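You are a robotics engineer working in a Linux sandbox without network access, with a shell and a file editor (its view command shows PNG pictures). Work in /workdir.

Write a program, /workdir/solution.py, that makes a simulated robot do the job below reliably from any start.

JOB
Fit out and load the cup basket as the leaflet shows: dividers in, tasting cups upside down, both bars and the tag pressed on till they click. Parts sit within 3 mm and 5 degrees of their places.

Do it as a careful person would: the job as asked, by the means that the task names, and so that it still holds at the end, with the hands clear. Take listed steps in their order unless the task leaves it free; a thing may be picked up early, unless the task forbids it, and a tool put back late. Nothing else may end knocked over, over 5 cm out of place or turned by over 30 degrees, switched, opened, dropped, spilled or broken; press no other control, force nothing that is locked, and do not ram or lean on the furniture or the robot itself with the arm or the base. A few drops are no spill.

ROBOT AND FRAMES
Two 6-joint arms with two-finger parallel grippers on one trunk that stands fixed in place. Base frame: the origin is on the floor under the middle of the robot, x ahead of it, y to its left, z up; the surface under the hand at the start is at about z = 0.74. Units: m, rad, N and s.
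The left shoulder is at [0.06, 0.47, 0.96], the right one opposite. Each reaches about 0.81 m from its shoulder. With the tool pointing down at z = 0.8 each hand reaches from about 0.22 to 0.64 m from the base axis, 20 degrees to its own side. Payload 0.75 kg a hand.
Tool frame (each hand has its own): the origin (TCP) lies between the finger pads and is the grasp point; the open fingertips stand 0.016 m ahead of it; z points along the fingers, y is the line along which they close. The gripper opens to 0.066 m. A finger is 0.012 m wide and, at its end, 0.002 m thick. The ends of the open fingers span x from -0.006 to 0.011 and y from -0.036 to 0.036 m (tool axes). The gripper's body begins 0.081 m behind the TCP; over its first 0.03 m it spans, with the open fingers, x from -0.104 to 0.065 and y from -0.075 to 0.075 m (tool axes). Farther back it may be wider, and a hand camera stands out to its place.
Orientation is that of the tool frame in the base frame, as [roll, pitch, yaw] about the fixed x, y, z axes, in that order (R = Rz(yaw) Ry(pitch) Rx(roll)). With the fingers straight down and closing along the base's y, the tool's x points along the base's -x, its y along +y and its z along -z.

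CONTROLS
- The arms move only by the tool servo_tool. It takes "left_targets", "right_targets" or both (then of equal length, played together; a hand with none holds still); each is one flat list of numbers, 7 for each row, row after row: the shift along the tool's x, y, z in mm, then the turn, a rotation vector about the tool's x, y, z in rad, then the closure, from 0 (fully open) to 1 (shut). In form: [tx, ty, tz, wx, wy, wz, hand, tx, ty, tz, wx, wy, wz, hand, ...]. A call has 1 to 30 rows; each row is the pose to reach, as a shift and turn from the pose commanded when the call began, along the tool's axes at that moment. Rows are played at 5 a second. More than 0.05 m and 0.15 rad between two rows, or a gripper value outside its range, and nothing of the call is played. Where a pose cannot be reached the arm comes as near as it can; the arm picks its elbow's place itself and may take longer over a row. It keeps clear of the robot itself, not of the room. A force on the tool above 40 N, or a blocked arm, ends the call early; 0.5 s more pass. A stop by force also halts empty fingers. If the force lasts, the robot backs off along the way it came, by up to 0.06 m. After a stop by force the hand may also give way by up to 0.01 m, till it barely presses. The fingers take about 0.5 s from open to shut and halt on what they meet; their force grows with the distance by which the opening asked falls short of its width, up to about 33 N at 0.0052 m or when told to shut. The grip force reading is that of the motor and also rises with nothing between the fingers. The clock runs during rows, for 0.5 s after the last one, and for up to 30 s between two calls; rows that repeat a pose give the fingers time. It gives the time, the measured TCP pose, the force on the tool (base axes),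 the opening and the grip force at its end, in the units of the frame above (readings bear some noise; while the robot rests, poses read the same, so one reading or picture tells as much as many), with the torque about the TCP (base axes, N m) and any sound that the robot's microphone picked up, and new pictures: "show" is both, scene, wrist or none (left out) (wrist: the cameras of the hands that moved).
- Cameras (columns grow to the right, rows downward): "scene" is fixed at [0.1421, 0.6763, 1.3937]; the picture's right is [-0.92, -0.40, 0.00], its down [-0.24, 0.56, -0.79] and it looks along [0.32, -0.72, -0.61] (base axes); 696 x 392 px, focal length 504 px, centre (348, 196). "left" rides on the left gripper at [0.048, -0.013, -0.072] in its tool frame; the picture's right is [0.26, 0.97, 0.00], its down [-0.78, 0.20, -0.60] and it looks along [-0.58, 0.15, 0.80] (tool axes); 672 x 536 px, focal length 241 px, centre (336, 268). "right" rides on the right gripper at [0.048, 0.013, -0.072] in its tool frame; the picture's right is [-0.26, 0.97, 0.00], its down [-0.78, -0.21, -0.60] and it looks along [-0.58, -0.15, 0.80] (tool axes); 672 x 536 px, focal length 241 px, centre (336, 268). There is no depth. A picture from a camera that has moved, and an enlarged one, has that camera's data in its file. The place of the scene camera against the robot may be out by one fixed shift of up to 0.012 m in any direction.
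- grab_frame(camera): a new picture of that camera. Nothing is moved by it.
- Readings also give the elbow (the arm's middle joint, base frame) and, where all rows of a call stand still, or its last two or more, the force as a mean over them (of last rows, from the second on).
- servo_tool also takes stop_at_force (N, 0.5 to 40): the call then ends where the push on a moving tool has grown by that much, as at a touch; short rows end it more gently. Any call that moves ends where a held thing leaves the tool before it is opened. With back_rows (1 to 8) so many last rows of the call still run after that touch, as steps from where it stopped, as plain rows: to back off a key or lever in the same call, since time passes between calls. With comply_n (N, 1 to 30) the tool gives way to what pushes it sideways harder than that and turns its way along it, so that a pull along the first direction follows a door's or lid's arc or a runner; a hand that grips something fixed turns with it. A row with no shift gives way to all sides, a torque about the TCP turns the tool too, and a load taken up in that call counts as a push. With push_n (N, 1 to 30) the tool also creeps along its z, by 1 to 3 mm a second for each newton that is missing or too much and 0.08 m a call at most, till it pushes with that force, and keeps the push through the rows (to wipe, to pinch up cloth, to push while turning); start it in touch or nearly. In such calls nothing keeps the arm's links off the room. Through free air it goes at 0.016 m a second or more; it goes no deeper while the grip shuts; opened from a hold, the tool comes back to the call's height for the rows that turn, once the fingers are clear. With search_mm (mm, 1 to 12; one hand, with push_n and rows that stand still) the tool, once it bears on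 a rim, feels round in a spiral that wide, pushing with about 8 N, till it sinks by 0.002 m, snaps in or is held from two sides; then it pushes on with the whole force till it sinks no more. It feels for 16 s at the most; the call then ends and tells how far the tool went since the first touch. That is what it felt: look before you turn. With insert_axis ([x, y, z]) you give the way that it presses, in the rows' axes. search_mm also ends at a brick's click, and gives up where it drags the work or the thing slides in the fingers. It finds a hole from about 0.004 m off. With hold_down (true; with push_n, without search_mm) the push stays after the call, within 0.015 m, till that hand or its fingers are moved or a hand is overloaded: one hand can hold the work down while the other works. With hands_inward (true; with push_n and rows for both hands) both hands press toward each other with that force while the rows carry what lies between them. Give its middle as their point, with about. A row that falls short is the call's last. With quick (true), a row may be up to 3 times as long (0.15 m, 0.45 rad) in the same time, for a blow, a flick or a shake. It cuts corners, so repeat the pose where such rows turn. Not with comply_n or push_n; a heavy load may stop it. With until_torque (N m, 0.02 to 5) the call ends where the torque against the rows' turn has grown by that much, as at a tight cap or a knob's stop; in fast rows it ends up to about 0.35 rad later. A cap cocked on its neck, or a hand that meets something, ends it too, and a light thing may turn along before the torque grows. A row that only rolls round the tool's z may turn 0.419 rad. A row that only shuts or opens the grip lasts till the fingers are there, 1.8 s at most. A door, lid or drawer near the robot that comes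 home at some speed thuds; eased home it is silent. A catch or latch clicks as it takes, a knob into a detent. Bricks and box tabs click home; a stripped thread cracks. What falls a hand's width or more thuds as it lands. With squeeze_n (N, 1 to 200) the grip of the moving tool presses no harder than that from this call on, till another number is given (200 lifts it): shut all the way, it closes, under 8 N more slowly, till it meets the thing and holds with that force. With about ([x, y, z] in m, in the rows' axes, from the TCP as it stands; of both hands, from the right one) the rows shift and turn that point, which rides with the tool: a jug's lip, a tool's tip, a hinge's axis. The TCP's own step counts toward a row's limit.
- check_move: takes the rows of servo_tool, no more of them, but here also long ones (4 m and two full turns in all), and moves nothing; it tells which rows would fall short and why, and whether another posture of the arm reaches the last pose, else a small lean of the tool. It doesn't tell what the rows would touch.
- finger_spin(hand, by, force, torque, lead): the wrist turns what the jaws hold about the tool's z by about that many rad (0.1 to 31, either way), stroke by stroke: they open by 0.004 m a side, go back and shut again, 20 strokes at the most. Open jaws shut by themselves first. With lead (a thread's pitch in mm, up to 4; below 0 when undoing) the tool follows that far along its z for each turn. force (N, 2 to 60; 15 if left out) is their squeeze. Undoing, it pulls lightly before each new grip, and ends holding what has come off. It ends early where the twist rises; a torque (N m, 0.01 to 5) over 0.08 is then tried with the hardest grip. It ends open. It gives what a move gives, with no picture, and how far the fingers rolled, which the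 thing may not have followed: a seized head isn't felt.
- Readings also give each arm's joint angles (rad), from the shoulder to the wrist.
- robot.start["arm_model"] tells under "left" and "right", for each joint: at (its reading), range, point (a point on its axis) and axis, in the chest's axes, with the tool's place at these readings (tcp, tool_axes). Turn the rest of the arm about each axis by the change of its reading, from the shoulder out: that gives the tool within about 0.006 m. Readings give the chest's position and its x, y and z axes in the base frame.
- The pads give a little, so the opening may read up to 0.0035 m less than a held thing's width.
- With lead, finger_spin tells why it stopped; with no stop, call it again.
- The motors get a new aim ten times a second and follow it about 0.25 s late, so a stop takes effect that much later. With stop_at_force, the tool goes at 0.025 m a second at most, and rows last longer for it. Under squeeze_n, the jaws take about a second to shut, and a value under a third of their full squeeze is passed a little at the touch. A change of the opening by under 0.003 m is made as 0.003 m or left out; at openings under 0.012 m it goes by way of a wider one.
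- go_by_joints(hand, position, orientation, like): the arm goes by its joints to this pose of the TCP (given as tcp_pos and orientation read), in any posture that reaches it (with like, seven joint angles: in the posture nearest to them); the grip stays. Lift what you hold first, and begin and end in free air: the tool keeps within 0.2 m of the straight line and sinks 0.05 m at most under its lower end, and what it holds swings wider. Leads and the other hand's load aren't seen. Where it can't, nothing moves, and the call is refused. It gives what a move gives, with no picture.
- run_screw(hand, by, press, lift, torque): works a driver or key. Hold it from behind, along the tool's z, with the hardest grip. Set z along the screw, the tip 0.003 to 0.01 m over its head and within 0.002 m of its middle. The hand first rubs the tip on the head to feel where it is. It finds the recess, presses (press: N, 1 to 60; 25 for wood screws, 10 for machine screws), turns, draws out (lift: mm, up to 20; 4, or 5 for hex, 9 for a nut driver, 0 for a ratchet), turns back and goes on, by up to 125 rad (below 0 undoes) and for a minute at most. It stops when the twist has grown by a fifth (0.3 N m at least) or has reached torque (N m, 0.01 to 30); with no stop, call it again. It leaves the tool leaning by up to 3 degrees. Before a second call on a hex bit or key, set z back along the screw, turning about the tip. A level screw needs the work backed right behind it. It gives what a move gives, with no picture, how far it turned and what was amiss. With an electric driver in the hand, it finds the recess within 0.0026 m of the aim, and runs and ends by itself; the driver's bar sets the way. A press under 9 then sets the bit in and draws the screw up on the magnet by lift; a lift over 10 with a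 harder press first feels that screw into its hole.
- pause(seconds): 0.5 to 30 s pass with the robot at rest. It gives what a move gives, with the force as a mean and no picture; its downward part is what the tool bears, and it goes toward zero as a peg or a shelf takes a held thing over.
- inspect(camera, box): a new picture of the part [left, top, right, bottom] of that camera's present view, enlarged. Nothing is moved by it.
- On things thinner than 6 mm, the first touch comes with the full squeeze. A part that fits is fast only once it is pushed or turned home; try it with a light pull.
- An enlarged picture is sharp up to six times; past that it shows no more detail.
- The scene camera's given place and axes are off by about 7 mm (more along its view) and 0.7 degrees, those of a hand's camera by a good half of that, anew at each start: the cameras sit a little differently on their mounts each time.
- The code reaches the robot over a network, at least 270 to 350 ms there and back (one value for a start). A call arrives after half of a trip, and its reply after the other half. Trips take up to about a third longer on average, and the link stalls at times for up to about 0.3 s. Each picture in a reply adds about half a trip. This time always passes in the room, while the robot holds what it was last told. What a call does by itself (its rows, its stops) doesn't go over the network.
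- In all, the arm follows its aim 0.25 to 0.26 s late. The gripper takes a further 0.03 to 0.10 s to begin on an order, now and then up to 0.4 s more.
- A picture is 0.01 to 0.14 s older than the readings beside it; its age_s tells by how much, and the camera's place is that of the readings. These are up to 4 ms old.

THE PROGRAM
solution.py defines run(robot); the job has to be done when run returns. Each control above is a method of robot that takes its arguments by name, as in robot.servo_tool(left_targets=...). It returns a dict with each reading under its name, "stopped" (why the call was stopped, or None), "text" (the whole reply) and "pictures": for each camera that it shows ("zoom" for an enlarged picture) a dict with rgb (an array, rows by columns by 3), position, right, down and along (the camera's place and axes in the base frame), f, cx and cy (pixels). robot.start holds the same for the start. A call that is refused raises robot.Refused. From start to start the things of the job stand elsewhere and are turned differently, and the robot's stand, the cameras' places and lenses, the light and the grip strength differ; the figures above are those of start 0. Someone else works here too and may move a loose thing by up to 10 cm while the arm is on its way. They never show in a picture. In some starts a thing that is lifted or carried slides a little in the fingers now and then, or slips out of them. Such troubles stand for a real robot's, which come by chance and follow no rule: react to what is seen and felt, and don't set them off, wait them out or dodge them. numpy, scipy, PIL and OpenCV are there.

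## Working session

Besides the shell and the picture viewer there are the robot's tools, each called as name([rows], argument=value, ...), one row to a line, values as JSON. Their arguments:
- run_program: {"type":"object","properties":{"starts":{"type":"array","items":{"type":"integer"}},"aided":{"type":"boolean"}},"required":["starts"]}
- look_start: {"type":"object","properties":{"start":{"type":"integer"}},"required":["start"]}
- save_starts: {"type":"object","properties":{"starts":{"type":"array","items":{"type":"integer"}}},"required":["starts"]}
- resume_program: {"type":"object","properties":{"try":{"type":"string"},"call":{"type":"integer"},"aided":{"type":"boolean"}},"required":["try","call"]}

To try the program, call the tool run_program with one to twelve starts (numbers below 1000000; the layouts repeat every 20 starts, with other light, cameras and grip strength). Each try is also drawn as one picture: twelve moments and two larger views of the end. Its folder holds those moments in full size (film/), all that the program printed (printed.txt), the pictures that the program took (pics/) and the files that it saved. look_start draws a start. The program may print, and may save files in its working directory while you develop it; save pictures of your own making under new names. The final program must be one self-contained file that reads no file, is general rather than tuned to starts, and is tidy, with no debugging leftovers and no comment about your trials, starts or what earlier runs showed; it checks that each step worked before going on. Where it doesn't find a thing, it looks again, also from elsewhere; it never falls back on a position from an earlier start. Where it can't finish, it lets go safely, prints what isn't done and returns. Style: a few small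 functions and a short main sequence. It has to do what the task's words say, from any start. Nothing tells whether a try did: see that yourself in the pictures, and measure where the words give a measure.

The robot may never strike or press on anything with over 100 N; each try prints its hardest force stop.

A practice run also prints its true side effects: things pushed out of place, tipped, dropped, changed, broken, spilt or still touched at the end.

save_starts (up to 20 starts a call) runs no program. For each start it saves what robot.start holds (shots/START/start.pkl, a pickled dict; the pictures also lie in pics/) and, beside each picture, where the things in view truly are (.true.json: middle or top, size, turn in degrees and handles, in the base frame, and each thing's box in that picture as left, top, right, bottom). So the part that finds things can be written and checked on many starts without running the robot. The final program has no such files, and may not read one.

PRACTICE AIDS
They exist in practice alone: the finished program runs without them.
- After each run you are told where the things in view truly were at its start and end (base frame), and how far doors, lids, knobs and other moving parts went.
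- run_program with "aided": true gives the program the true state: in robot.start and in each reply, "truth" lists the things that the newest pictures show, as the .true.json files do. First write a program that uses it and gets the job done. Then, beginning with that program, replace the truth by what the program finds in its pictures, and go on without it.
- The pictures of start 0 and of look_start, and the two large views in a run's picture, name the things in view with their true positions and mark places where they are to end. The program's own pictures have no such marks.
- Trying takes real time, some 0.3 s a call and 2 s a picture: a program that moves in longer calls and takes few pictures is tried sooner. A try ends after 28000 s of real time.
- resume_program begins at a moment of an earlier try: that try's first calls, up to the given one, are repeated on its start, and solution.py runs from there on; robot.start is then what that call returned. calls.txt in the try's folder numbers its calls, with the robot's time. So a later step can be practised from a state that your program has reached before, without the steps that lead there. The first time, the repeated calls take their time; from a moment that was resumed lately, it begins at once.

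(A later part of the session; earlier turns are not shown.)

```bash
cd /workdir && cat src/p0_head.py src/p3_arm.py
```

```text
"""Fit out and load the cup basket: dividers, cups, bars and tag.

Lengths are in mm and poses are 4 x 4 matrices. Things are measured by fitting the edges of
their shapes to the hand cameras' pictures; the idle hand watches the working one.
"""
import collections
import functools
import itertools

import cv2
import numpy as np
from scipy.optimize import least_squares
from scipy.spatial import ConvexHull
from scipy.spatial.transform import Rotation

inv, norm, rad = np.linalg.inv, np.linalg.norm, np.radians


class Trouble(Exception):
    """A step that did not work."""


# ---------------------------------------------------------------- poses

def pose(shift=(0, 0, 0), turn=(0, 0, 0)):
    T = np.eye(4)
    T[:3, :3], T[:3, 3] = cv2.Rodrigues(np.array(turn, float))[0], shift
    return T


def poses(twists):
    """Many poses at once, from rows of a shift and a rotation vector."""
    T = np.tile(np.eye(4), (len(twists), 1, 1))
    T[:, :3, :3], T[:, :3, 3] = Rotation.from_rotvec(twists[:, 3:]).as_matrix(), twists[:, :3]
    return T


def flat(x=0, y=0, z=0, yaw=0):
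    return pose((x, y, z), (0, 0, yaw))


def twist(T):
    """The shift and the rotation vector of a pose."""
    return np.r_[T[:3, 3], Rotation.from_matrix(T[:3, :3]).as_rotvec()]


def carry(T, points):
    return np.asarray(points) @ T[:3, :3].T + T[:3, 3]


def heading(T):
    return np.arctan2(-T[0, 1], T[1, 1])


def unit(v):
    return v / (norm(v, axis=-1, keepdims=True) + 1e-12)


def ramp(value, low, high):
    return np.clip((value - low) / (high - low), 0, 1)



# ---------------------------------------------------------------- arms

UPPER_ARM, FOREARM, WRIST, ELBOW_OFFSET, REACH = 305.85, 300., 199.8, .196, 598
TOOL_AXES = pose(turn=(0, np.pi / 2, 0))
LEVERS, STIFFNESS = np.array([650, 650, 400, 200, 200, 120]), np.array([200, 210, 175, 50, 70, 50])


def shoulder(side):
    return np.array([60, 470 * side, 960.])


def forward(side, q):
    """The tool's pose for waist, shoulder, elbow, forearm roll, wrist pitch and wrist roll."""
    return (pose(shoulder(side), (0, 0, q[0])) @ pose(turn=(0, q[1] + ELBOW_OFFSET, 0))
            @ pose((0, 0, UPPER_ARM), (0, q[2] - ELBOW_OFFSET - np.pi / 2, 0)) @ pose((FOREARM, 0, 0), (q[3], 0, 0))
            @ pose(turn=(0, q[4], 0)) @ pose((WRIST, 0, 0), (q[5], 0, 0)) @ TOOL_AXES)


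def wrist_from_shoulder(side, T):
    return T[:3, 3] - WRIST * T[:3, 2] - shoulder(side)


def inverse(side, T, reach=UPPER_ARM + FOREARM - .01):
    """The joints for a pose or, where it is out of reach, for the nearest one with the same axes."""
    w = wrist_from_shoulder(side, T)
    bend = np.arccos((min(norm(w), reach) ** 2 - UPPER_ARM ** 2 - FOREARM ** 2) / (2 * UPPER_ARM * FOREARM))
    lean = np.arctan2(norm(w[:2]), w[2]) - np.arctan2(FOREARM * np.sin(bend), UPPER_ARM + FOREARM * np.cos(bend))
    waist = np.arctan2(w[1], w[0])
    M = inv(flat(yaw=waist) @ pose(turn=(0, lean + bend - np.pi / 2, 0))) @ T @ TOOL_AXES.T
    return np.array([waist, lean - ELBOW_OFFSET, bend + ELBOW_OFFSET, np.arctan2(M[1, 0], -M[2, 0]),
                     np.arccos(M[0, 0]), np.arctan2(M[0, 1], M[0, 2])])


def tool_pose(point, azimuth, tilt):
    """Fingers down, leaning by tilt toward the azimuth (degrees), with the camera trailing."""
    return flat(*point, rad(azimuth)) @ pose(turn=(0, np.pi - rad(tilt), 0))


def between(A, B, step):
    """Poses on the straight way from A to B, at most step mm apart."""
    swing, shift = heading(B) - heading(A), (B - A)[:3, 3]
    turn = twist(inv(flat(yaw=swing) @ A) @ B)[3:]
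    count = int(max(norm(shift), 250 * (abs(swing) + norm(turn))) / step) + 1
    return [flat(*A[:3, 3] + shift * k, swing * k) @ pose(-A[:3, 3]) @ A @ pose(turn=turn * k)
            for k in np.arange(1, count + 1) / count]


class Arm:
    """One arm, its hand and its camera. Poses are true ones: the joints' offsets are allowed for."""

    def __init__(self, robot, name):
        self.robot, self.name, self.side = robot, name, 1 if name == 'left' else -1
        self.lens, self.cast = robot.start['pictures'][name], colour_cast(robot.start['pictures'][name])
        axes = Rotation.from_euler('xyz', (-36.65, 0, 90 - 14.85 * self.side), degrees=True)
        self.mount = pose((48.4, -12.8 * self.side, -72.6), axes.as_rotvec())
        self.hand, self.rest = Thing(None, np.eye(4)), tool_pose((300, 380 * self.side, 1030), -20 * self.side, 5)
        self.offsets, self.opening, self.command, self.clicked, self.mate = np.zeros(6), 66, None, False, None
        self.bias = np.eye(4)  # of its camera against the other hand's, when it watches
        self.read(robot.start)

    def call(self, control, **arguments):
        """Work a control and read both arms, since the idle one sags; gives why it was stopped, if it was."""
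        try:
            reply = control(**arguments)
        except self.robot.Refused as refusal:
            raise Trouble(str(refusal)) from refusal
        self.read(reply)
        self.mate.read(reply)
        self.clicked |= any(word in reply['text'] for word in ('snap', 'click'))
        return reply['stopped']

    def read(self, reply):
        turn = Rotation.from_euler('xyz', reply[self.name + '_orientation']).as_rotvec()
        self.reading = inverse(self.side, pose(np.multiply(reply[self.name + '_tcp_pos'], 1000), turn))
        self.gap, self.posture = reply[self.name + '_finger_gap'] * 1000, reply[self.name + '_joint angles']
        self.hand.T = forward(self.side, self.reading + self.offsets)
        self.hand.shape = hand_shape(self.side, round(self.gap))

    def slack(self, q):
        """Gravity and friction make a joint rest anywhere in a band: its middle and half width."""
        out = norm(wrist_from_shoulder(self.side, forward(self.side, q))[:2])
        return np.array([0, -.043 * out, -11, 0, -1, 0]) / 1000, np.array([5, 6 + .016 * out, 9, 4, 3, 5]) / 1000

    def joints(self, T):
        """What the joints read when the tool is truly at T."""
        return inverse(self.side, T, REACH) - self.offsets

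    def swing(self, T):
        """Go by the joints; after this the robot's commanded pose is known."""
        command = self.joints(T) + self.slack(self.joints(T))[0]
        T = forward(self.side, command)
        self.call(self.robot.go_by_joints, hand=self.name, position=(T[:3, 3] / 1000).tolist(), like=self.posture,
                  orientation=Rotation.from_matrix(T[:3, :3]).as_euler('xyz').tolist())
        self.command = command

    def send(self, rows, **options):
        """Play up to 30 poses; gives why the call was stopped, if it was."""
        origin = inv(forward(self.side, self.command))
        targets = [float(value) for T in rows for value in (*twist(origin @ T), 1 - self.opening / 66)]
        stopped = self.call(self.robot.servo_tool, **{self.name + '_targets': targets}, **options)
        self.command = self.reading if stopped else inverse(self.side, rows[-1])
        return stopped

    def play(self, commands, **options):
        """Play joint commands; after a stop, rise into free air and take up the commanded pose anew."""
        path = [forward(self.side, q) for q in [self.command, *commands]]
        rows = [row for A, B in zip(path, path[1:]) for row in between(A, B, 35)]
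        for first in range(0, len(rows), 30):
            stopped = self.send(rows[first:first + 30], **options)
            if stopped:
                self.send([flat(z=z) @ forward(self.side, self.command) for z in range(12, 73, 12)])
                self.swing(self.hand.T)
                raise Trouble(stopped)

    def move(self, *goals, step=28, **options):
        """Go through the goals on straight lines, leading each joint by its slack."""
        joints = [self.joints(T) for A, B in zip([self.hand.T, *goals], goals) for T in between(A, B, step)]
        commands, lead = [], 0
        for before, q in zip([self.reading, *joints], joints):
            (middle, half), lead = self.slack(q), np.clip(lead + (q - before) * LEVERS, -1, 1)
            commands.append(q + middle + lead * half)
        self.play(commands + [commands[-1]] * 2 + [q + middle], **options)

    def off(self, T):
        """How far the tool is from T; its height counts less, a turn as at the end of a bar."""
        return max(norm((self.hand.T - T)[:3, 3] * (1, 1, .6)), 110 * norm(twist(inv(self.hand.T) @ T)[3:]))

    def settle(self, T, within=1., tries=4):
        """Nudge the joints till the tool is at T."""
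        goal, extra = self.joints(T), np.zeros((3, 6))
        middle, half = self.slack(goal)
        for _ in range(tries):
            if self.off(T) < within:
                break
            short = goal - self.reading
            way = (np.sign(short) * (abs(short) * LEVERS > .4)).astype(int)
            self.play([goal + middle + way * half + extra[way, range(6)]] * 3 + [goal + middle])
            extra[way, range(6)] += abs(way) * np.clip(goal - self.reading, -.25 * half, .25 * half)

    def press(self, T, force):
        """Bear straight down with the fingertips, by sending each joint on by its share of the load."""
        q, tip = self.joints(T), (8, 0, 16)
        rises = [carry(forward(self.side, q + step) - forward(self.side, q), tip)[2] for step in np.eye(6) / 1000]
        load = force * np.array(rises) / STIFFNESS
        self.play([q + self.slack(q)[0] - k * load for k in (.2, .4, .6, .8, 1, 1, 1, 1, .6, .3, .1)])

    def grip(self, opening, **options):
        self.opening = opening
        self.play([self.command] * 5, **options)

    def travel(self, T, height):
        """Go to T by way of the given height."""
        self.move(*(flat(z=max(0, height - P[2, 3])) @ P for P in (self.hand.T, T)), T)

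    def aim(self, point, azimuth, tilt, distance):
        """The pose from which the camera sees a point just past the fingertips; the azimuth is toward the other arm."""
        camera = tool_pose(point, -azimuth * self.side, tilt) @ pose(np.multiply((.14, 0, -.99), distance))
        return camera @ pose(-self.mount[:3, 3])

    def look(self, points=None, margin=0):
        """A view of everything, or enlarged round the given points."""
        camera = Thing(None, self.hand.T @ self.mount)
        if points is None:
            picture = self.robot.grab_frame(camera=self.name)['pictures'][self.name]
        else:
            corners = box(*zip(points.min(0) - margin, points.max(0) + margin))
            size, seen = np.array(self.lens['rgb'].shape[1::-1]), carry(inv(camera.T), corners)
            seen = np.clip(size / 2 + self.lens['f'] * seen[:, :2] / np.maximum(seen[:, 2:], 10), 0, size)
            half = size / 2 * np.clip((np.ptp(seen, axis=0) / size).max(), .25, .98)
            middle = np.clip((seen.min(0) + seen.max(0)) / 2, half, size - half)
            window = np.r_[middle - half, middle + half].round().astype(int).tolist()
            picture = self.robot.inspect(camera=self.name, box=window)['pictures']['zoom']
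        view = View(picture, camera, self.cast)
        for s in (-1, 1):
            view.blank(carry(inv(self.mount), finger(s, 85) + (0, s * self.gap / 2, 0)))
        return view

    def find_fingers(self):
        """Set the camera's mount by where the open fingertips show, against one background after another."""
        for azimuth in (0, 45, 90):
            self.move(self.aim((480, 150 * self.side, 740), azimuth, 0, 280))
            camera, picture = Thing(None, self.mount), self.robot.grab_frame(camera=self.name)
            views = [View(p, camera, self.cast) for p in (self.lens, picture['pictures'][self.name])]
            camera.T = inv(seek(views, FINGERTIPS, np.eye(4), (4, 4, 6, 0, 0, 0), (3, 2, 1))) @ camera.T
            spreads = {Thing(FINGERTIPS, np.eye(4)): np.zeros(6), camera: (2.5, 2.5, 5, .004, .004, .004)}
            if fit(views, spreads, (), (2, 1, .5)) > .38:
                self.mount = camera.T
                return
        raise Trouble(f'the {self.name} fingertips are not seen')
```

```bash
cd /workdir && dev/build.sh p0_head.py p1_shapes.py p2_vision.py p3_arm.py p4_bench.py p5_job.py && cat src/p4_bench.py && sed -n 1,250p src/p5_job.py
```

```text
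# ---------------------------------------------------------------- the bench

def around(T, half, top):
    """The corners of a box that stands round a pose."""
    return carry(T, box((-half[0], half[0]), (-half[1], half[1]), (0, top)))


def sight_basket(view, middle, half):
    """The basket's pose as one view from an uncalibrated arm shows it, or None."""
    for T in scan([view], BASKET, middle, half, 2):
        T = seek([view], BASKET, T, (10, 10, 12, .06, .06, .08), (8, 6, 5, 4, 3, 3, 2, 2))
        basket = Thing(BASKET, T)
        if fit([view], {basket: (5, 5, 5, .03, .03, .03)}, (), (4, 3, 2, 2, 1.5, 1, 1, .7)) > .45:
            return basket.T


def reconcile(arms, sightings):
    """Set the joints' offsets so that all sightings show one basket, flat on the table; gives its pose."""
    spread = np.r_[rad([2, .3, .3, 4, 2, 3]), .5, .5, .7, rad([.3] * 3)]

    def errors(state):
        for arm, part in zip(arms, state[4:].reshape(2, 12) * spread):
            arm.offsets, arm.skew = part[:6], pose(part[6:9], part[9:])
        misses = [twist(inv(flat(*state[:4])) @ forward(arm.side, q + arm.offsets) @ arm.skew @ seen)
                  for arm, q, seen in sightings]
        return np.r_[np.ravel(np.divide(misses, (.7, .7, .7, .002, .002, .002))), (state[2] - 740) / 5, state[4:]]

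    state = least_squares(errors, np.r_[550, 0, 740, np.zeros(25)], loss='soft_l1', f_scale=2).x
    errors(state)
    return flat(*state[:4])


def calibrate(arms):
    """Look at the basket from several sides with each hand, and learn where the hands truly are."""
    sightings, basket = [], None
    for arm in arms:
        arm.find_fingers()
        count = 0
        for azimuth, tilt, distance in ((40, 25, 380), (65, 35, 330), (90, 28, 250), (5, 30, 250), (45, 10, 300),
                                        (75, 15, 380), (20, 20, 350)):
            middle = (560, 60, 740) if basket is None else basket[:3, 3]
            arm.move(arm.aim(middle, azimuth, tilt, distance))
            view = arm.look(around(basket, (150, 170), 70) if count else None)
            T = sight_basket(view, middle, (80, 80) if count else (200, 250))
            if T is not None:
                sightings.append((arm, arm.reading, inv(arm.hand.T) @ T))
                basket, count = reconcile(arms, sightings), count + 1
                arm.hand.T = forward(arm.side, arm.reading + arm.offsets)
            if count == 4:
                break
        else:
            raise Trouble('the basket is not found')
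        arm.move(arm.rest)
    for arm in arms:
        arm.mount = arm.skew @ arm.mount
    return basket


# ---------------------------------------------------------------- the parts

Grip = collections.namedtuple('Grip', 'cost width pick put')
Plan = collections.namedtuple('Plan', 'cost arm grip start end', defaults=[None] * 4)
# depth: how far a part sinks from where it first meets anything; catch: how far short it stops till it is pressed;
# turns: those that leave it the same; rough: grips that only serve to shift or right it; rests: ways to lie
Kind = collections.namedtuple('Kind', 'name shape grips depth catch turns squeeze rough rests',
                              defaults=(0, [flat(), flat(yaw=np.pi)], 200, [], [flat()]))
TILTS, STEEP = (10, 16, 22, 27, 32, 37, 42), (42, 48, 55, 62, 69, 90, 111, 125, 135)


def grips(width, points, azimuths=(90,), tilts=TILTS, rolls=(0,), leans=(0,)):
    """Ways to pinch a part with the fingertips: the tool's pose on it, and that at which it is to be let go.

    With a lean, the part is let go aslant and a little higher, and drops onto its face by itself.
    """
    found = []
    for point, azimuth, tilt, roll, lean in itertools.product(points, azimuths, tilts, rolls, leans):
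        tool = tool_pose((0, 0, 0), azimuth, tilt) @ pose((-3.8, 0, -14))
        lift = abs(lean) / 4 * pose(turn=rad((0, roll + 2 * lean, 0)))[:3, 2]
        pick, put = pose(point, rad((0, roll, 0))) @ tool, pose(point + lift, rad((0, roll + lean, 0))) @ tool
        cost = (min(abs(tilt), 45) / 22) ** 2 + abs(point[1]) / 30 + (point[2] - points[0][2]) / 2.5
        found.append(Grip(cost, width, pick, put))
    return found


def either_way(angles):
    return [sign * angle for angle in angles for sign in (1, -1)]


LONG_DIVIDER = Kind('long divider', LONG, grips(4, [(0, -y, 24) for y in (0, 12, 52, 66)]), 38)
SHORT_DIVIDER = Kind('short divider', SHORT, grips(4, [(0, -y, 24) for y in (20, 30, 42)]), 42)
TASTING_CUP = Kind(
    'cup', CUP, grips(50, [(0, 0, z) for z in (45, 49, 53)]), 42, 0, [flat(yaw=k * np.pi / 12) for k in range(24)], 18,
    rough=(grips(50, [(0, 0, 45), (0, 0, 51)], tilts=(48, 55)) + grips(51, [(0, 0, 40)], tilts=either_way(STEEP))
           + grips(54, [(0, 0, 22)], tilts=either_way((125, 135)))),
    rests=[flat()] + [resting(CUP, 0, roll, 0) for roll in (93.9, -93.9, 180)])
HOLDING_BAR = Kind(
    'bar', BAR, grips(18, [(0, -y, 7) for y in (0, 20, 36, 55, 72, 86)]), 10.5, 3,
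    rough=(grips(18, [(0, -y, 13) for y in (40, 90)], tilts=(20, 32), rolls=either_way((15, 26)))
           + [grip for width, x, z, roll in ((16, 4, 8, 90), (16, -4, 8, -90), (18, 0, 5, 180))
              for grip in grips(width, [(x, -y, z) for y in (0, 40, 80)], tilts=(0, 12, 24, 34, 42), rolls=[roll],
                                leans=(0, -35, 35))]),
    rests=[flat()] + [resting(BAR, 0, roll, 0) for roll in (90, -90, 180)])
NAME_TAG = Kind(
    'tag', TAG, grips(15, [(0, 0, 19)]) + grips(32, [(0, 0, 22.5)], [0]), 16, 4,
    rough=(grips(15, [(0, 0, 19)], tilts=(0, *either_way(STEEP)))
           + grips(32, [(0, 0, 19)], [0], tilts=either_way(STEEP))),
    rests=[flat()] + [resting(TAG, x, y, 0) for x, y in ((0, 90), (0, -90), (90, 0), (-90, 0), (0, 180))])
BASKET_WALL = Kind('basket', BASKET, grips(4, [(-74, y, 31) for y in (-85, -60, 60, 85)], (-90, 90)), 0, turns=[flat()])

STEPS = ([(LONG_DIVIDER, flat(z=7.8))] + [(SHORT_DIVIDER, flat(0, y, 7.8, np.pi / 2)) for y in (36, -36)]
         + [(TASTING_CUP, flat(side * x, y, 8)) for side, y in ((1, -72), (-1, 0), (1, 72)) for x in (36, -36)]
         + [(HOLDING_BAR, flat(x, 0, 71.7)) for x in (-36, 36)] + [(NAME_TAG, flat(-96, 0, 20.2))])


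def centre(T, shape):
    return carry(T, (shape.points.min(0) + shape.points.max(0)) / 2)


def tumble(T):
    """0 for a part that stands as it should, 1 for one on its side, 2 for one that is wrong way up."""
    return round(1 - T[2, 2])


def rolled(T, angle):
    """A bar's pose, rolled about its length."""
    return T @ flat(z=8) @ pose(turn=(0, rad(angle), 0)) @ flat(z=-8)


def play_of(part):
    """How far a part may be from where it is thought to be: between fingers it can only slide and pivot."""
    if part.shape is CUP:
        return 2, 2, 3, .04, .04, 0
    closing = abs(part.T[1, :3]).round() if part.holder.shape is not BASKET else np.array([1, 0, 0])
    return np.r_[3 - 2.5 * closing, .05 * closing + (0, 0, .01)]


def align(views, basket, part, scene):
    """Fit the basket and a part in or over it, in the frame of the first view; gives how well."""
    locate(views[1:], basket, (4, 4, 2, .005, .005, .025), scene, (1, 3))
    watched, camera = basket.T, views[1].camera
    spreads = {basket: (2, 2, 1.5, .005, .005, .01), camera: (2, 2, 2, .006, .006, .006)}
    if locate(views[:1], basket, (3, 3, 3, .008, .008, .008), scene, (1,)) > .55:
        camera.T = basket.T @ inv(watched) @ camera.T
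    else:
        basket.T = watched
        fit(views, spreads, scene, (3, 2, 1.5))
    spreads[part] = play_of(part)
    locate(views, part, spreads[part], scene)
    return fit(views, spreads, scene, (1.5, 1))


def seated(misses, limit):
    """Whether a part whose points are so far from their places is in place."""
    return norm(misses.mean(0)) < limit and abs(misses[:, 2]).max() < limit + 1.2


class Bench:
    """The arms and what is known of the things on the table."""

    def __init__(self, robot):
        self.arms, self.rack, self.fitted = [Arm(robot, 'left'), Arm(robot, 'right')], Thing(RACK, None), []
        self.arms[0].mate, self.arms[1].mate = self.arms[::-1]
        self.loose = [Thing(shape, flat(x, 0, 5), self.rack) for shape, x in ((LONG, 0), (SHORT, -34), (SHORT, 34))]
        self.basket = self.table = self.edge = self.stands = self.origin = None
        self.span, self.farthest, self.sidesteps = (), 535, itertools.cycle((0, 0, 28, -22, -8, 30, -16))
        self.in_vain = []  # where the wrist was in grips that failed

    def scene(self):
        return [self.basket, self.rack, *self.loose, *self.fitted]

    def park(self, arm):
        arm.opening = 66
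        if arm.off(arm.rest) > 20:
            arm.travel(arm.rest, 900)

    def level(self):
        self.basket.T = flat(*self.basket.T[:2, 3], self.table, heading(self.basket.T))

    def overview(self):
        """Views of the table from three places for each hand; they differ from one time to the next."""
        views, (x, y, z) = [], self.basket.T[:3, 3] + (0, next(self.sidesteps), 0)
        for arm in self.arms:
            self.park(arm.mate)
            arm.opening = 66
            for dx, dy, *way in ((-60, 290, 90, 0, 380), (-170, 140, 0, 0, 380), (-175, 0, 90, 12, 260)):
                arm.travel(arm.aim((x + dx, y + dy * arm.side, z), *way), z + 160)
                views.append(arm.look())
        return views

    def find(self, views, shape, count, middle, half):
        """Up to count things of a shape that stand on the table, or cups that lie on it."""
        rests, basket = TASTING_CUP.rests[:3] if shape is CUP else [flat()], shape is not BASKET and self.basket
        found = [T for rest in rests for T in scan(views, shape, (*middle, self.table), half, count + 2, rest, basket)]
        rated, things = [(sum(rate(view, shape, T[None], 2.5)[0] for view in views), T) for T in found], []
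        for score, T in sorted(rated, key=lambda pair: -pair[0]):
            gaps = [shape.distances(carry(inv(thing.T), [centre(T, shape)])).min() for thing in things]
            if score > (1.1 if shape is CUP else .6) and min(gaps, default=9) > 8:
                things.append(Thing(shape, T))
                fit(views, {things[-1]: on_table(shape, T, 3, .02)}, (), (4, 3, 2))
        return things[:count]

    def survey(self):
        """Find the basket, the rack and the parts that are not yet fitted."""
        views, left = self.overview(), [kind.shape for kind, _ in STEPS[len(self.fitted):]]
        self.basket.T = first(self.find(views, BASKET, 1, self.basket.T[:2, 3], (140, 140)), 'basket').T
        if SHORT in left:
            self.rack.T = first(self.find(views, RACK, 1, self.rack.T[:2, 3], (130, 170)), 'rack').T
        self.loose = [thing for thing in self.loose if thing.holder and thing.doubts < 2
                      or thing.holder is self.rack and refind(views, thing, self.scene()) > .3]
        for shape in {CUP, BAR, TAG}.intersection(left):
            missing = left.count(shape) - sum(thing.shape is shape for thing in self.loose)
            self.loose += self.find(views, shape, missing, (480, self.basket.T[1, 3]), (300, 480))
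        for kind, place in STEPS[len(self.fitted):][:left.count(left[0])]:
            if sum(thing.shape is kind.shape for thing in self.loose) < left.count(kind.shape):
                fallen_in = Thing(kind.shape, place, self.basket)
                self.loose += [fallen_in] * bool(refind(views, fallen_in, self.scene(), ()) > .55)
        ys = np.concatenate([self.span, *(carry(thing.world(), thing.shape.points)[:, 1] for thing in self.scene())])
        self.span = ys.min(), ys.max()
        if self.edge is None:
            self.edge = table_edge(views, self.rack.T[:3, 3])
            self.stands = [thing.T[:2, 3] for thing in self.scene() if not thing.holder]

    def room(self, points, but=()):
        """How far the points keep from all things but the given ones, and from what stands beside the job's span."""
        near = points[points[:, 2] < self.table + 130]
        x, y, z = near.T
        rooms = [np.maximum(np.minimum(y - min(self.span), max(self.span) - y) + 50, z - self.table - 40)]
        rooms += [thing.shape.distances(carry(inv(thing.world()), near)).ravel() for thing in self.scene()
                  if thing not in but and (norm(near - thing.world()[:3, 3], axis=1) < 180).any()]
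        return np.concatenate(rooms).min(initial=40)

    def strain(self, arm, T, opening, but=()):
        """How awkward a pose is for the hand; infinite where it is out of reach or has no room."""
        wrist = wrist_from_shoulder(arm.side, T)
        span = max(norm(wrist), norm(wrist + (0, 0, 40)))
        if span > REACH or wrist[0] < 125 or T[2, 2] > -.3:
            return np.inf
        q, points = inverse(arm.side, T), carry(T, hand_shape(arm.side, opening).points)
        room, roll = 3 * (points[:, 2].min() - self.table), max(abs(q[5]), abs(heading(T) - q[0]))
        if q[2] > 2.6 or not .35 < q[4] < 2.1 or abs(q[3]) > 1.7 or roll > 2.3 or room < 2.5:
            return np.inf
        room, slant = min(room, self.room(points, but)), 10 * abs(T[2, 1]) + 6 * ramp(T[2, 2], -.74, -.34)
        if room < 2.5:
            return np.inf
        failures = sum(norm(wrist - other) < 30 for other in self.in_vain)
        return 6 * ramp(span, 550, REACH) ** 2 + 4 * ramp(room, 7, 2.5) + roll / 4 + slant + 5 * failures

    def plan(self, kind, part, start, end, rough=()):
        """The easiest way to take a part from one pose to another; its cost is infinite if there is none."""
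        best = Plan(np.inf)
        for grip, arm in itertools.product([*kind.grips, *rough], self.arms):
            cost, chosen = grip.cost, []
            for T, tool, play in ((start, grip.pick, 16), (end, grip.put, 8)):
                if cost < best.cost:
                    strains = [self.strain(arm, T @ turn @ tool, grip.width + play, [part]) for turn in kind.turns]
                    cost, chosen = cost + min(strains), chosen + [kind.turns[np.argmin(strains)]]
            if cost < best.cost:
                best = Plan(cost, arm, grip, *chosen)
        return best

    def free_spots(self, part, rests, place):
        """Spots on the table where a part has room to rest in one of the given ways, those nearest its way first."""
        points = [(*(a + b) / 2, self.table) for a, b in itertools.combinations_with_replacement(self.stands, 2)]
        points.sort(key=lambda point: norm(part.world()[:3, 3] - point) + norm(place[:3, 3] - point))
        for point, rest, yaw in itertools.product(points, rests, rad([0, -45, 45, 90])):
            spot = flat(*point, yaw)
            if not yaw or on_table(part.shape, rest, 0, 1).any():
                if self.room(carry(spot @ rest, part.shape.points), [part]) > 18:
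                    yield spot, rest

    def onward(self, kind, part, spot, rest, place):
        """What it costs to fit a part that rests on a spot, after righting it there."""
        if not tumble(rest):
            return min(self.plan(kind, part, spot, place).cost, 20 if tumble(part.world()) else np.inf)
        ways = [(self.plan(kind, part, spot @ rest, spot @ better, kind.rough), better)
                for better in kind.rests if tumble(better) < tumble(rest)]
        return min((plan.cost + self.onward(kind, part, spot, better, place) for plan, better in ways if plan.arm),
                   default=np.inf)

    def route(self, kind, part, place):
        """The plan for a part's next move and its end: the place, else a spot on the table that helps; or None."""
        here = part.world()
        direct = self.plan(kind, part, here, place)
        if direct.arm:
            return direct, place
        for level in range(tumble(here) + 1):
            spots = self.free_spots(part, [rest for rest in kind.rests if tumble(rest) == level], place)
            plans = ((self.plan(kind, part, here, spot @ rest, kind.rough), spot, rest) for spot, rest in spots)
            ways = ((plan.cost + self.onward(kind, part, spot, rest, place), plan, spot @ rest)
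                    for plan, spot, rest in plans if plan.arm)
            ways = list(itertools.islice((way for way in ways if way[0] < np.inf), 5))
            if ways:
                return min(ways, key=lambda way: way[0])[1:]

    def take(self, kind, part, plan):
        """Grip a part, having seen on the way down just where it is; false if it lies otherwise than was thought."""
        arm, grip, width = plan.arm, plan.start @ plan.grip.pick, plan.grip.width
        self.park(arm.mate)
        arm.opening = 66
        arm.travel(flat(z=50) @ part.world() @ grip @ flat(z=-35), self.table + 150)
        for widths, allowed in (((1, 2, 3), 25), ((), 6), ((), 6)):
            before, view = part.world(), arm.look(carry(part.world(), part.shape.points), 25)
            support, middle = refind([view], part, self.scene(), widths), (*centre(before, part.shape)[:2], self.table)
            if widths and support < .6 and not part.holder and kind is not HOLDING_BAR:
                if refind_fallen([view], part, kind.rests, middle, self.scene(), support):
                    return False
```

```bash
cd /workdir && sed -n 250,500p src/p5_job.py
```

```text
                    return False
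            if support < .3 or norm(part.world() - before) > allowed:
                part.T, part.doubts = part.T @ inv(part.world()) @ before, part.doubts + 1
                raise Trouble(f'the {kind.name} is no longer where it was')
            T, arm.opening = part.world() @ grip, min(66, width + 16)
            if arm.off(flat(z=24) @ T) < 7:
                break
            arm.move(flat(z=40) @ T, flat(z=24) @ T, step=12)
        self.in_vain.append(wrist_from_shoulder(arm.side, T))
        arm.move(T, step=6, stop_at_force=25)
        arm.settle(T, 2)
        arm.grip(0, squeeze_n=kind.squeeze)
        if kind is HOLDING_BAR and abs(arm.gap + 1.1 + width - 34) < .9:  # its other width: it is a quarter turn over
            part.T = rolled(part.T, 90)
            self.let_go(arm)
            return False
        if abs(arm.gap + 1.1 - width) > 2 + width / 25:
            part.doubts += 1
            raise Trouble(f'the {kind.name} is not gripped')
        self.in_vain.pop()
        return True

    def let_go(self, arm):
        arm.grip(min(66, arm.gap + 9))
        back = arm.hand.T @ flat(z=-18)
        arm.move(back, flat(z=54) @ back, step=12)
        arm.grip(66)

    def drag(self, kind, handle, shifts):
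        """Slide a thing, with what holds it, along the table by the first of the shifts that is free."""
        base = handle.holder or handle
        things = [thing for thing in self.scene() if base in (thing, thing.holder)]
        points = np.vstack([carry(thing.world(), thing.shape.points[::3]) for thing in things])
        shift = next((s for s in shifts if all(self.room(points + k * s, things) > 3 for k in (1, .7, .4))), 0)
        plan = self.plan(kind, handle, handle.world(), handle.world())
        if norm(shift) > 8 and plan.arm:
            if not self.take(kind, handle, plan):
                raise Trouble(f'the {kind.name} has been moved')
            plan.arm.move(flat(*shift) @ plan.arm.hand.T, step=8)
            self.let_go(plan.arm)
            base.T = flat(*shift) @ base.T

    def draw_in(self):
        """Bring the basket within easy reach, first making room by easing the rack toward the table's edge."""
        (x, y), rack = self.basket.T[:2, 3], self.rack.T[:2, 3]
        shifts = [s for s in box(range(-45, 1, 5), range(-25, 26, 5), [0]) if abs(s[1]) <= -.6 * s[0]
                  and norm(rack + s[:2] - self.stands[1]) < 45.5 and rack[0] + s[0] > self.edge + 32]
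        shifts.sort(key=lambda s: max(0, rack[0] + s[0] - 350) + .3 * norm(s))
        for part in self.loose:
            if part.shape is LONG and part.holder is self.rack:
                self.drag(LONG_DIVIDER, part, shifts)
        shifts = box(range(-130, 1, 2), range(-60, 61, 10), [0])
        far = np.maximum(x + shifts[:, 0] - 515, 0)
        aside = np.maximum(abs(y + shifts[:, 1] - 50 + .5 * far) - 10, 0)
        self.drag(BASKET_WALL, self.basket, shifts[np.argsort(far + .6 * aside + .2 * norm(shifts, axis=1))])
        self.farthest = max(self.farthest, self.basket.T[0, 3] + 15)

    def bring(self, arm, part, T):
        """Carry the held part to T: off the table, away from the leaflet, and no higher than the way demands."""
        start, goal = flat(z=26) @ arm.hand.T, T @ inv(part.T)
        back = flat(x=min(0, max(goal[0, 3], self.basket.T[0, 3]) - start[0, 3])) @ start
        way = [start, *between(start, back, 25), *between(back, flat(z=start[2, 3] - goal[2, 3]) @ goal, 25)]
        held = carry(part.T, part.shape.points[::4])
        drooping = held - .25 * np.outer(abs(held @ part.T[:3, 1]), start[2, :3])  # should it pivot in the fingers
        points, lifts = np.vstack([held, drooping, arm.hand.shape.points]), [0]
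        for P in way:
            lifts.append(next(z for z in range(lifts[-1], 300, 5) if self.room(carry(flat(z=z) @ P, points), [part])
                              > 12 + .08 * np.ptp(part.shape.points[:, 1])))
        lifts = np.maximum(lifts[2:] + lifts[-1:], [0] * (len(way) - 1) + [goal[2, 3] - start[2, 3]])
        arm.move(*(flat(z=z) @ P for z, P in zip(lifts, way)), goal, step=22)

    def put_down(self, arm, part, spot):
        T = spot.world() @ inv(part.T)
        self.bring(arm, part, flat(z=26) @ spot.world())
        arm.settle(flat(z=26) @ T)
        arm.move(flat(z=1) @ T, step=6)
        part.T, part.holder = spot.T, spot.holder
        self.let_go(arm)

    def fetch(self, kind, place):
        """Pick up a part for a place, first shifting or righting it on the table if need be; gives it and the plan."""
        parts = [thing for thing in self.loose if thing.shape is kind.shape]
        parts = [thing for thing in parts if thing.holder is self.basket] or parts
        parts.sort(key=lambda thing: thing.world()[1, 3] - norm(thing.world()[:3, 3] - shoulder(1)))
        for _ in range(8):
            routes = ((part, self.route(kind, part, place)) for part in parts)
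            part, (plan, end) = first((pair for pair in routes if pair[1]), f'{kind.name} within reach')
            if self.take(kind, part, plan):
                self.origin = Thing(part.shape, part.T @ plan.start, part.holder)
                part.T, part.holder = inv(plan.grip.put), plan.arm.hand
                if end is place:
                    return part, plan
                self.put_down(plan.arm, part, Thing(part.shape, end @ plan.end))
        raise Trouble(f'the {kind.name} is not set right')

    def watch(self, arm, part, place):
        """See with both hands how a part lies to the basket; gives how far its points are from their places."""
        watcher, basket = arm.mate, self.basket
        if watcher.off(watcher.rest) < 20:
            watcher.move(watcher.aim(carry(basket.T, (-15, 0, 45)), 65, 45, 370))
        views = [a.look(around(basket.T, (105, 125), 95)) for a in (arm, watcher)]
        before = views[1].camera.T = views[1].camera.T @ watcher.bias
        if align(views, basket, part, [*self.scene(), arm.hand]) < .25:
            raise Trouble('the part is not seen at the basket')
        watcher.bias = watcher.bias @ pose(*twist(inv(before) @ views[1].camera.T).reshape(2, 3) / 2)
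        return carry(inv(basket.T) @ part.world() - place, part.shape.points)

    def lower(self, kind, part, arm, place):
        """Line the held part up with its place and sink it in, looking at each stage."""
        sinkings = 0
        for _ in range(14):
            misses = self.watch(arm, part, place)
            goal, heights = self.basket.T @ place @ inv(part.T), misses[:, 2]
            if heights.max() < kind.depth - 2.5 and np.ptp(heights) < 6 or self.clicked():
                if sinkings == 3 or self.clicked() or seated(misses - (0, 0, kind.catch), 1.5 + kind.catch / 3):
                    return
                if kind is TASTING_CUP:
                    arm.move(flat(z=8) @ goal, step=6)
                    arm.settle(flat(z=8) @ goal)
                arm.move(flat(z=kind.catch - 1) @ goal, step=5)
                sinkings += 1
            elif heights.min() < kind.depth + 1:
                arm.move(flat(z=kind.depth + 12 - heights.min()) @ arm.hand.T, step=10)
            elif norm(wrist_from_shoulder(arm.side, goal)) > REACH + 5:
                raise Trouble(f'the {kind.name} has slid too far in the fingers')
            else:
                arm.move(flat(z=kind.depth + 5) @ goal, step=8)
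                arm.settle(flat(z=kind.depth + 5) @ goal)
                arm.move(flat(z=kind.depth - 7) @ goal, step=4)
        raise Trouble(f'the {kind.name} jams')

    def press_home(self, part, arm, misses, force):
        """Press on a part with shut fingertips, where it stands proudest."""
        _, ys, zs = part.shape.points.T
        spot = carry(part.world(), (0, np.average(ys, weights=np.maximum(misses[:, 2], .5)), zs.max()))
        ways = [(tilt, tool_pose(spot, azimuth, tilt) @ pose((-8, 0, -16)))
                for azimuth in range(-90, 91, 15) for tilt in TILTS]
        T = min(ways, key=lambda way: (way[0] / 22) ** 2 + min(99, self.strain(arm, way[1], 0, [part])))[1]
        arm.opening = 0
        arm.travel(flat(z=7) @ T, T[2, 3] + 50)
        arm.settle(flat(z=7) @ T)
        arm.move(T, step=3)
        arm.press(T, force)
        arm.move(flat(z=25) @ T, flat(z=70) @ T, step=14)
        arm.grip(66)

    def seat(self, kind, part, arm, place):
        """See that a part that was let go is in its place, pressing it on till it clicks if it has a catch."""
        for force in (22, 27, 31):
            if self.clicked():
                return
            misses = self.watch(arm, part, place)
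            if seated(misses, 2.3) and not kind.catch:
                return
            if kind is TASTING_CUP or not seated(misses * (1, 1, 0), 5):
                raise Trouble(f'the {kind.name} is beside its place')
            self.press_home(part, arm, misses, force if kind.catch else force / 2)
        if not self.clicked():
            if kind is HOLDING_BAR and seated(misses, 3):  # it looks the same upside down, but does not click so
                part.T = rolled(part.T, 180)
            raise Trouble(f'the {kind.name} is not seated')

    def fit_part(self, kind, place):
        """Take a part of a kind to its place in the basket."""
        self.level()
        if not self.clicked():
            part, plan = self.fetch(kind, self.basket.T @ place)
            self.bring(plan.arm, part, flat(z=kind.depth + 14) @ self.basket.T @ place @ plan.end)
            self.lower(kind, part, plan.arm, place @ plan.end)
            part.T, part.holder = inv(self.basket.T) @ part.world(), self.basket
            self.let_go(plan.arm)
            self.seat(kind, part, plan.arm, place @ plan.end)
        self.loose = [thing for thing in self.loose if thing.holder is not self.basket or thing.shape is not kind.shape]
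        self.fitted.append(Thing(kind.shape, place, self.basket))
        for arm in self.arms:
            arm.clicked = False

    def clicked(self):
        """Whether the part in work has a catch and was heard to click."""
        return STEPS[len(self.fitted)][0].catch > 0 and any(arm.clicked for arm in self.arms)

    def withdraw(self):
        """Put back what a hand still holds, open it, and take both hands clear."""
        for arm in self.arms:
            for part in [thing for thing in self.loose if thing.holder is arm.hand]:
                arm.grip(0)
                if arm.gap > 1.5 and not self.clicked():
                    self.put_down(arm, part, self.origin)
                part.T, part.holder = self.origin.T, self.origin.holder
            if arm.opening == 0:
                self.let_go(arm)
            if arm.command is not None:
                self.park(arm)
            arm.swing(arm.rest)


def first(things, name):
    for thing in things:
        return thing
    raise Trouble(f'no {name} is found')


def table_edge(views, start):
    """The x at which the table ends, going from a point on it toward the robot."""
    line, drops = start - np.outer(np.arange(55, 200, 4), (1, 0, 0)), 0
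    for view, y in itertools.product(views, (-90, 0, 90)):
        at = view.pixels(carry(inv(view.camera.T), line + (0, y, 0)))
        drops = drops + np.diff(view.sample(at[None], 'light')[0]) * view.shows(at)[1:] * view.shows(at)[:-1]
    return line[drops.argmin(), 0]


def work(bench):
    """Look round, then go on with the job from where it stands."""
    bench.withdraw()
    if bench.basket is None:
        bench.basket = Thing(BASKET, calibrate(bench.arms))
        bench.table, bench.rack.T = bench.basket.T[2, 3], flat(x=-175) @ bench.basket.T
    bench.survey()
    if bench.basket.T[0, 3] > bench.farthest:
        bench.draw_in()
        bench.survey()
    for kind, place in STEPS[len(bench.fitted):]:
        bench.fit_part(kind, place)


def persist(step, bench, tries):
    """Take a step anew till it goes through without trouble."""
    for _ in range(tries):
        try:
            return step(bench)
        except (Trouble, ValueError) as trouble:
            print('Trouble:', trouble)


def run(robot):
    bench = Bench(robot)
    persist(work, bench, 12)
    persist(Bench.withdraw, bench, 3)
    left = [kind.name for kind, _ in STEPS[len(bench.fitted):]]
    print('Not done: ' + ', '.join(left) if left else 'Done.')
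```

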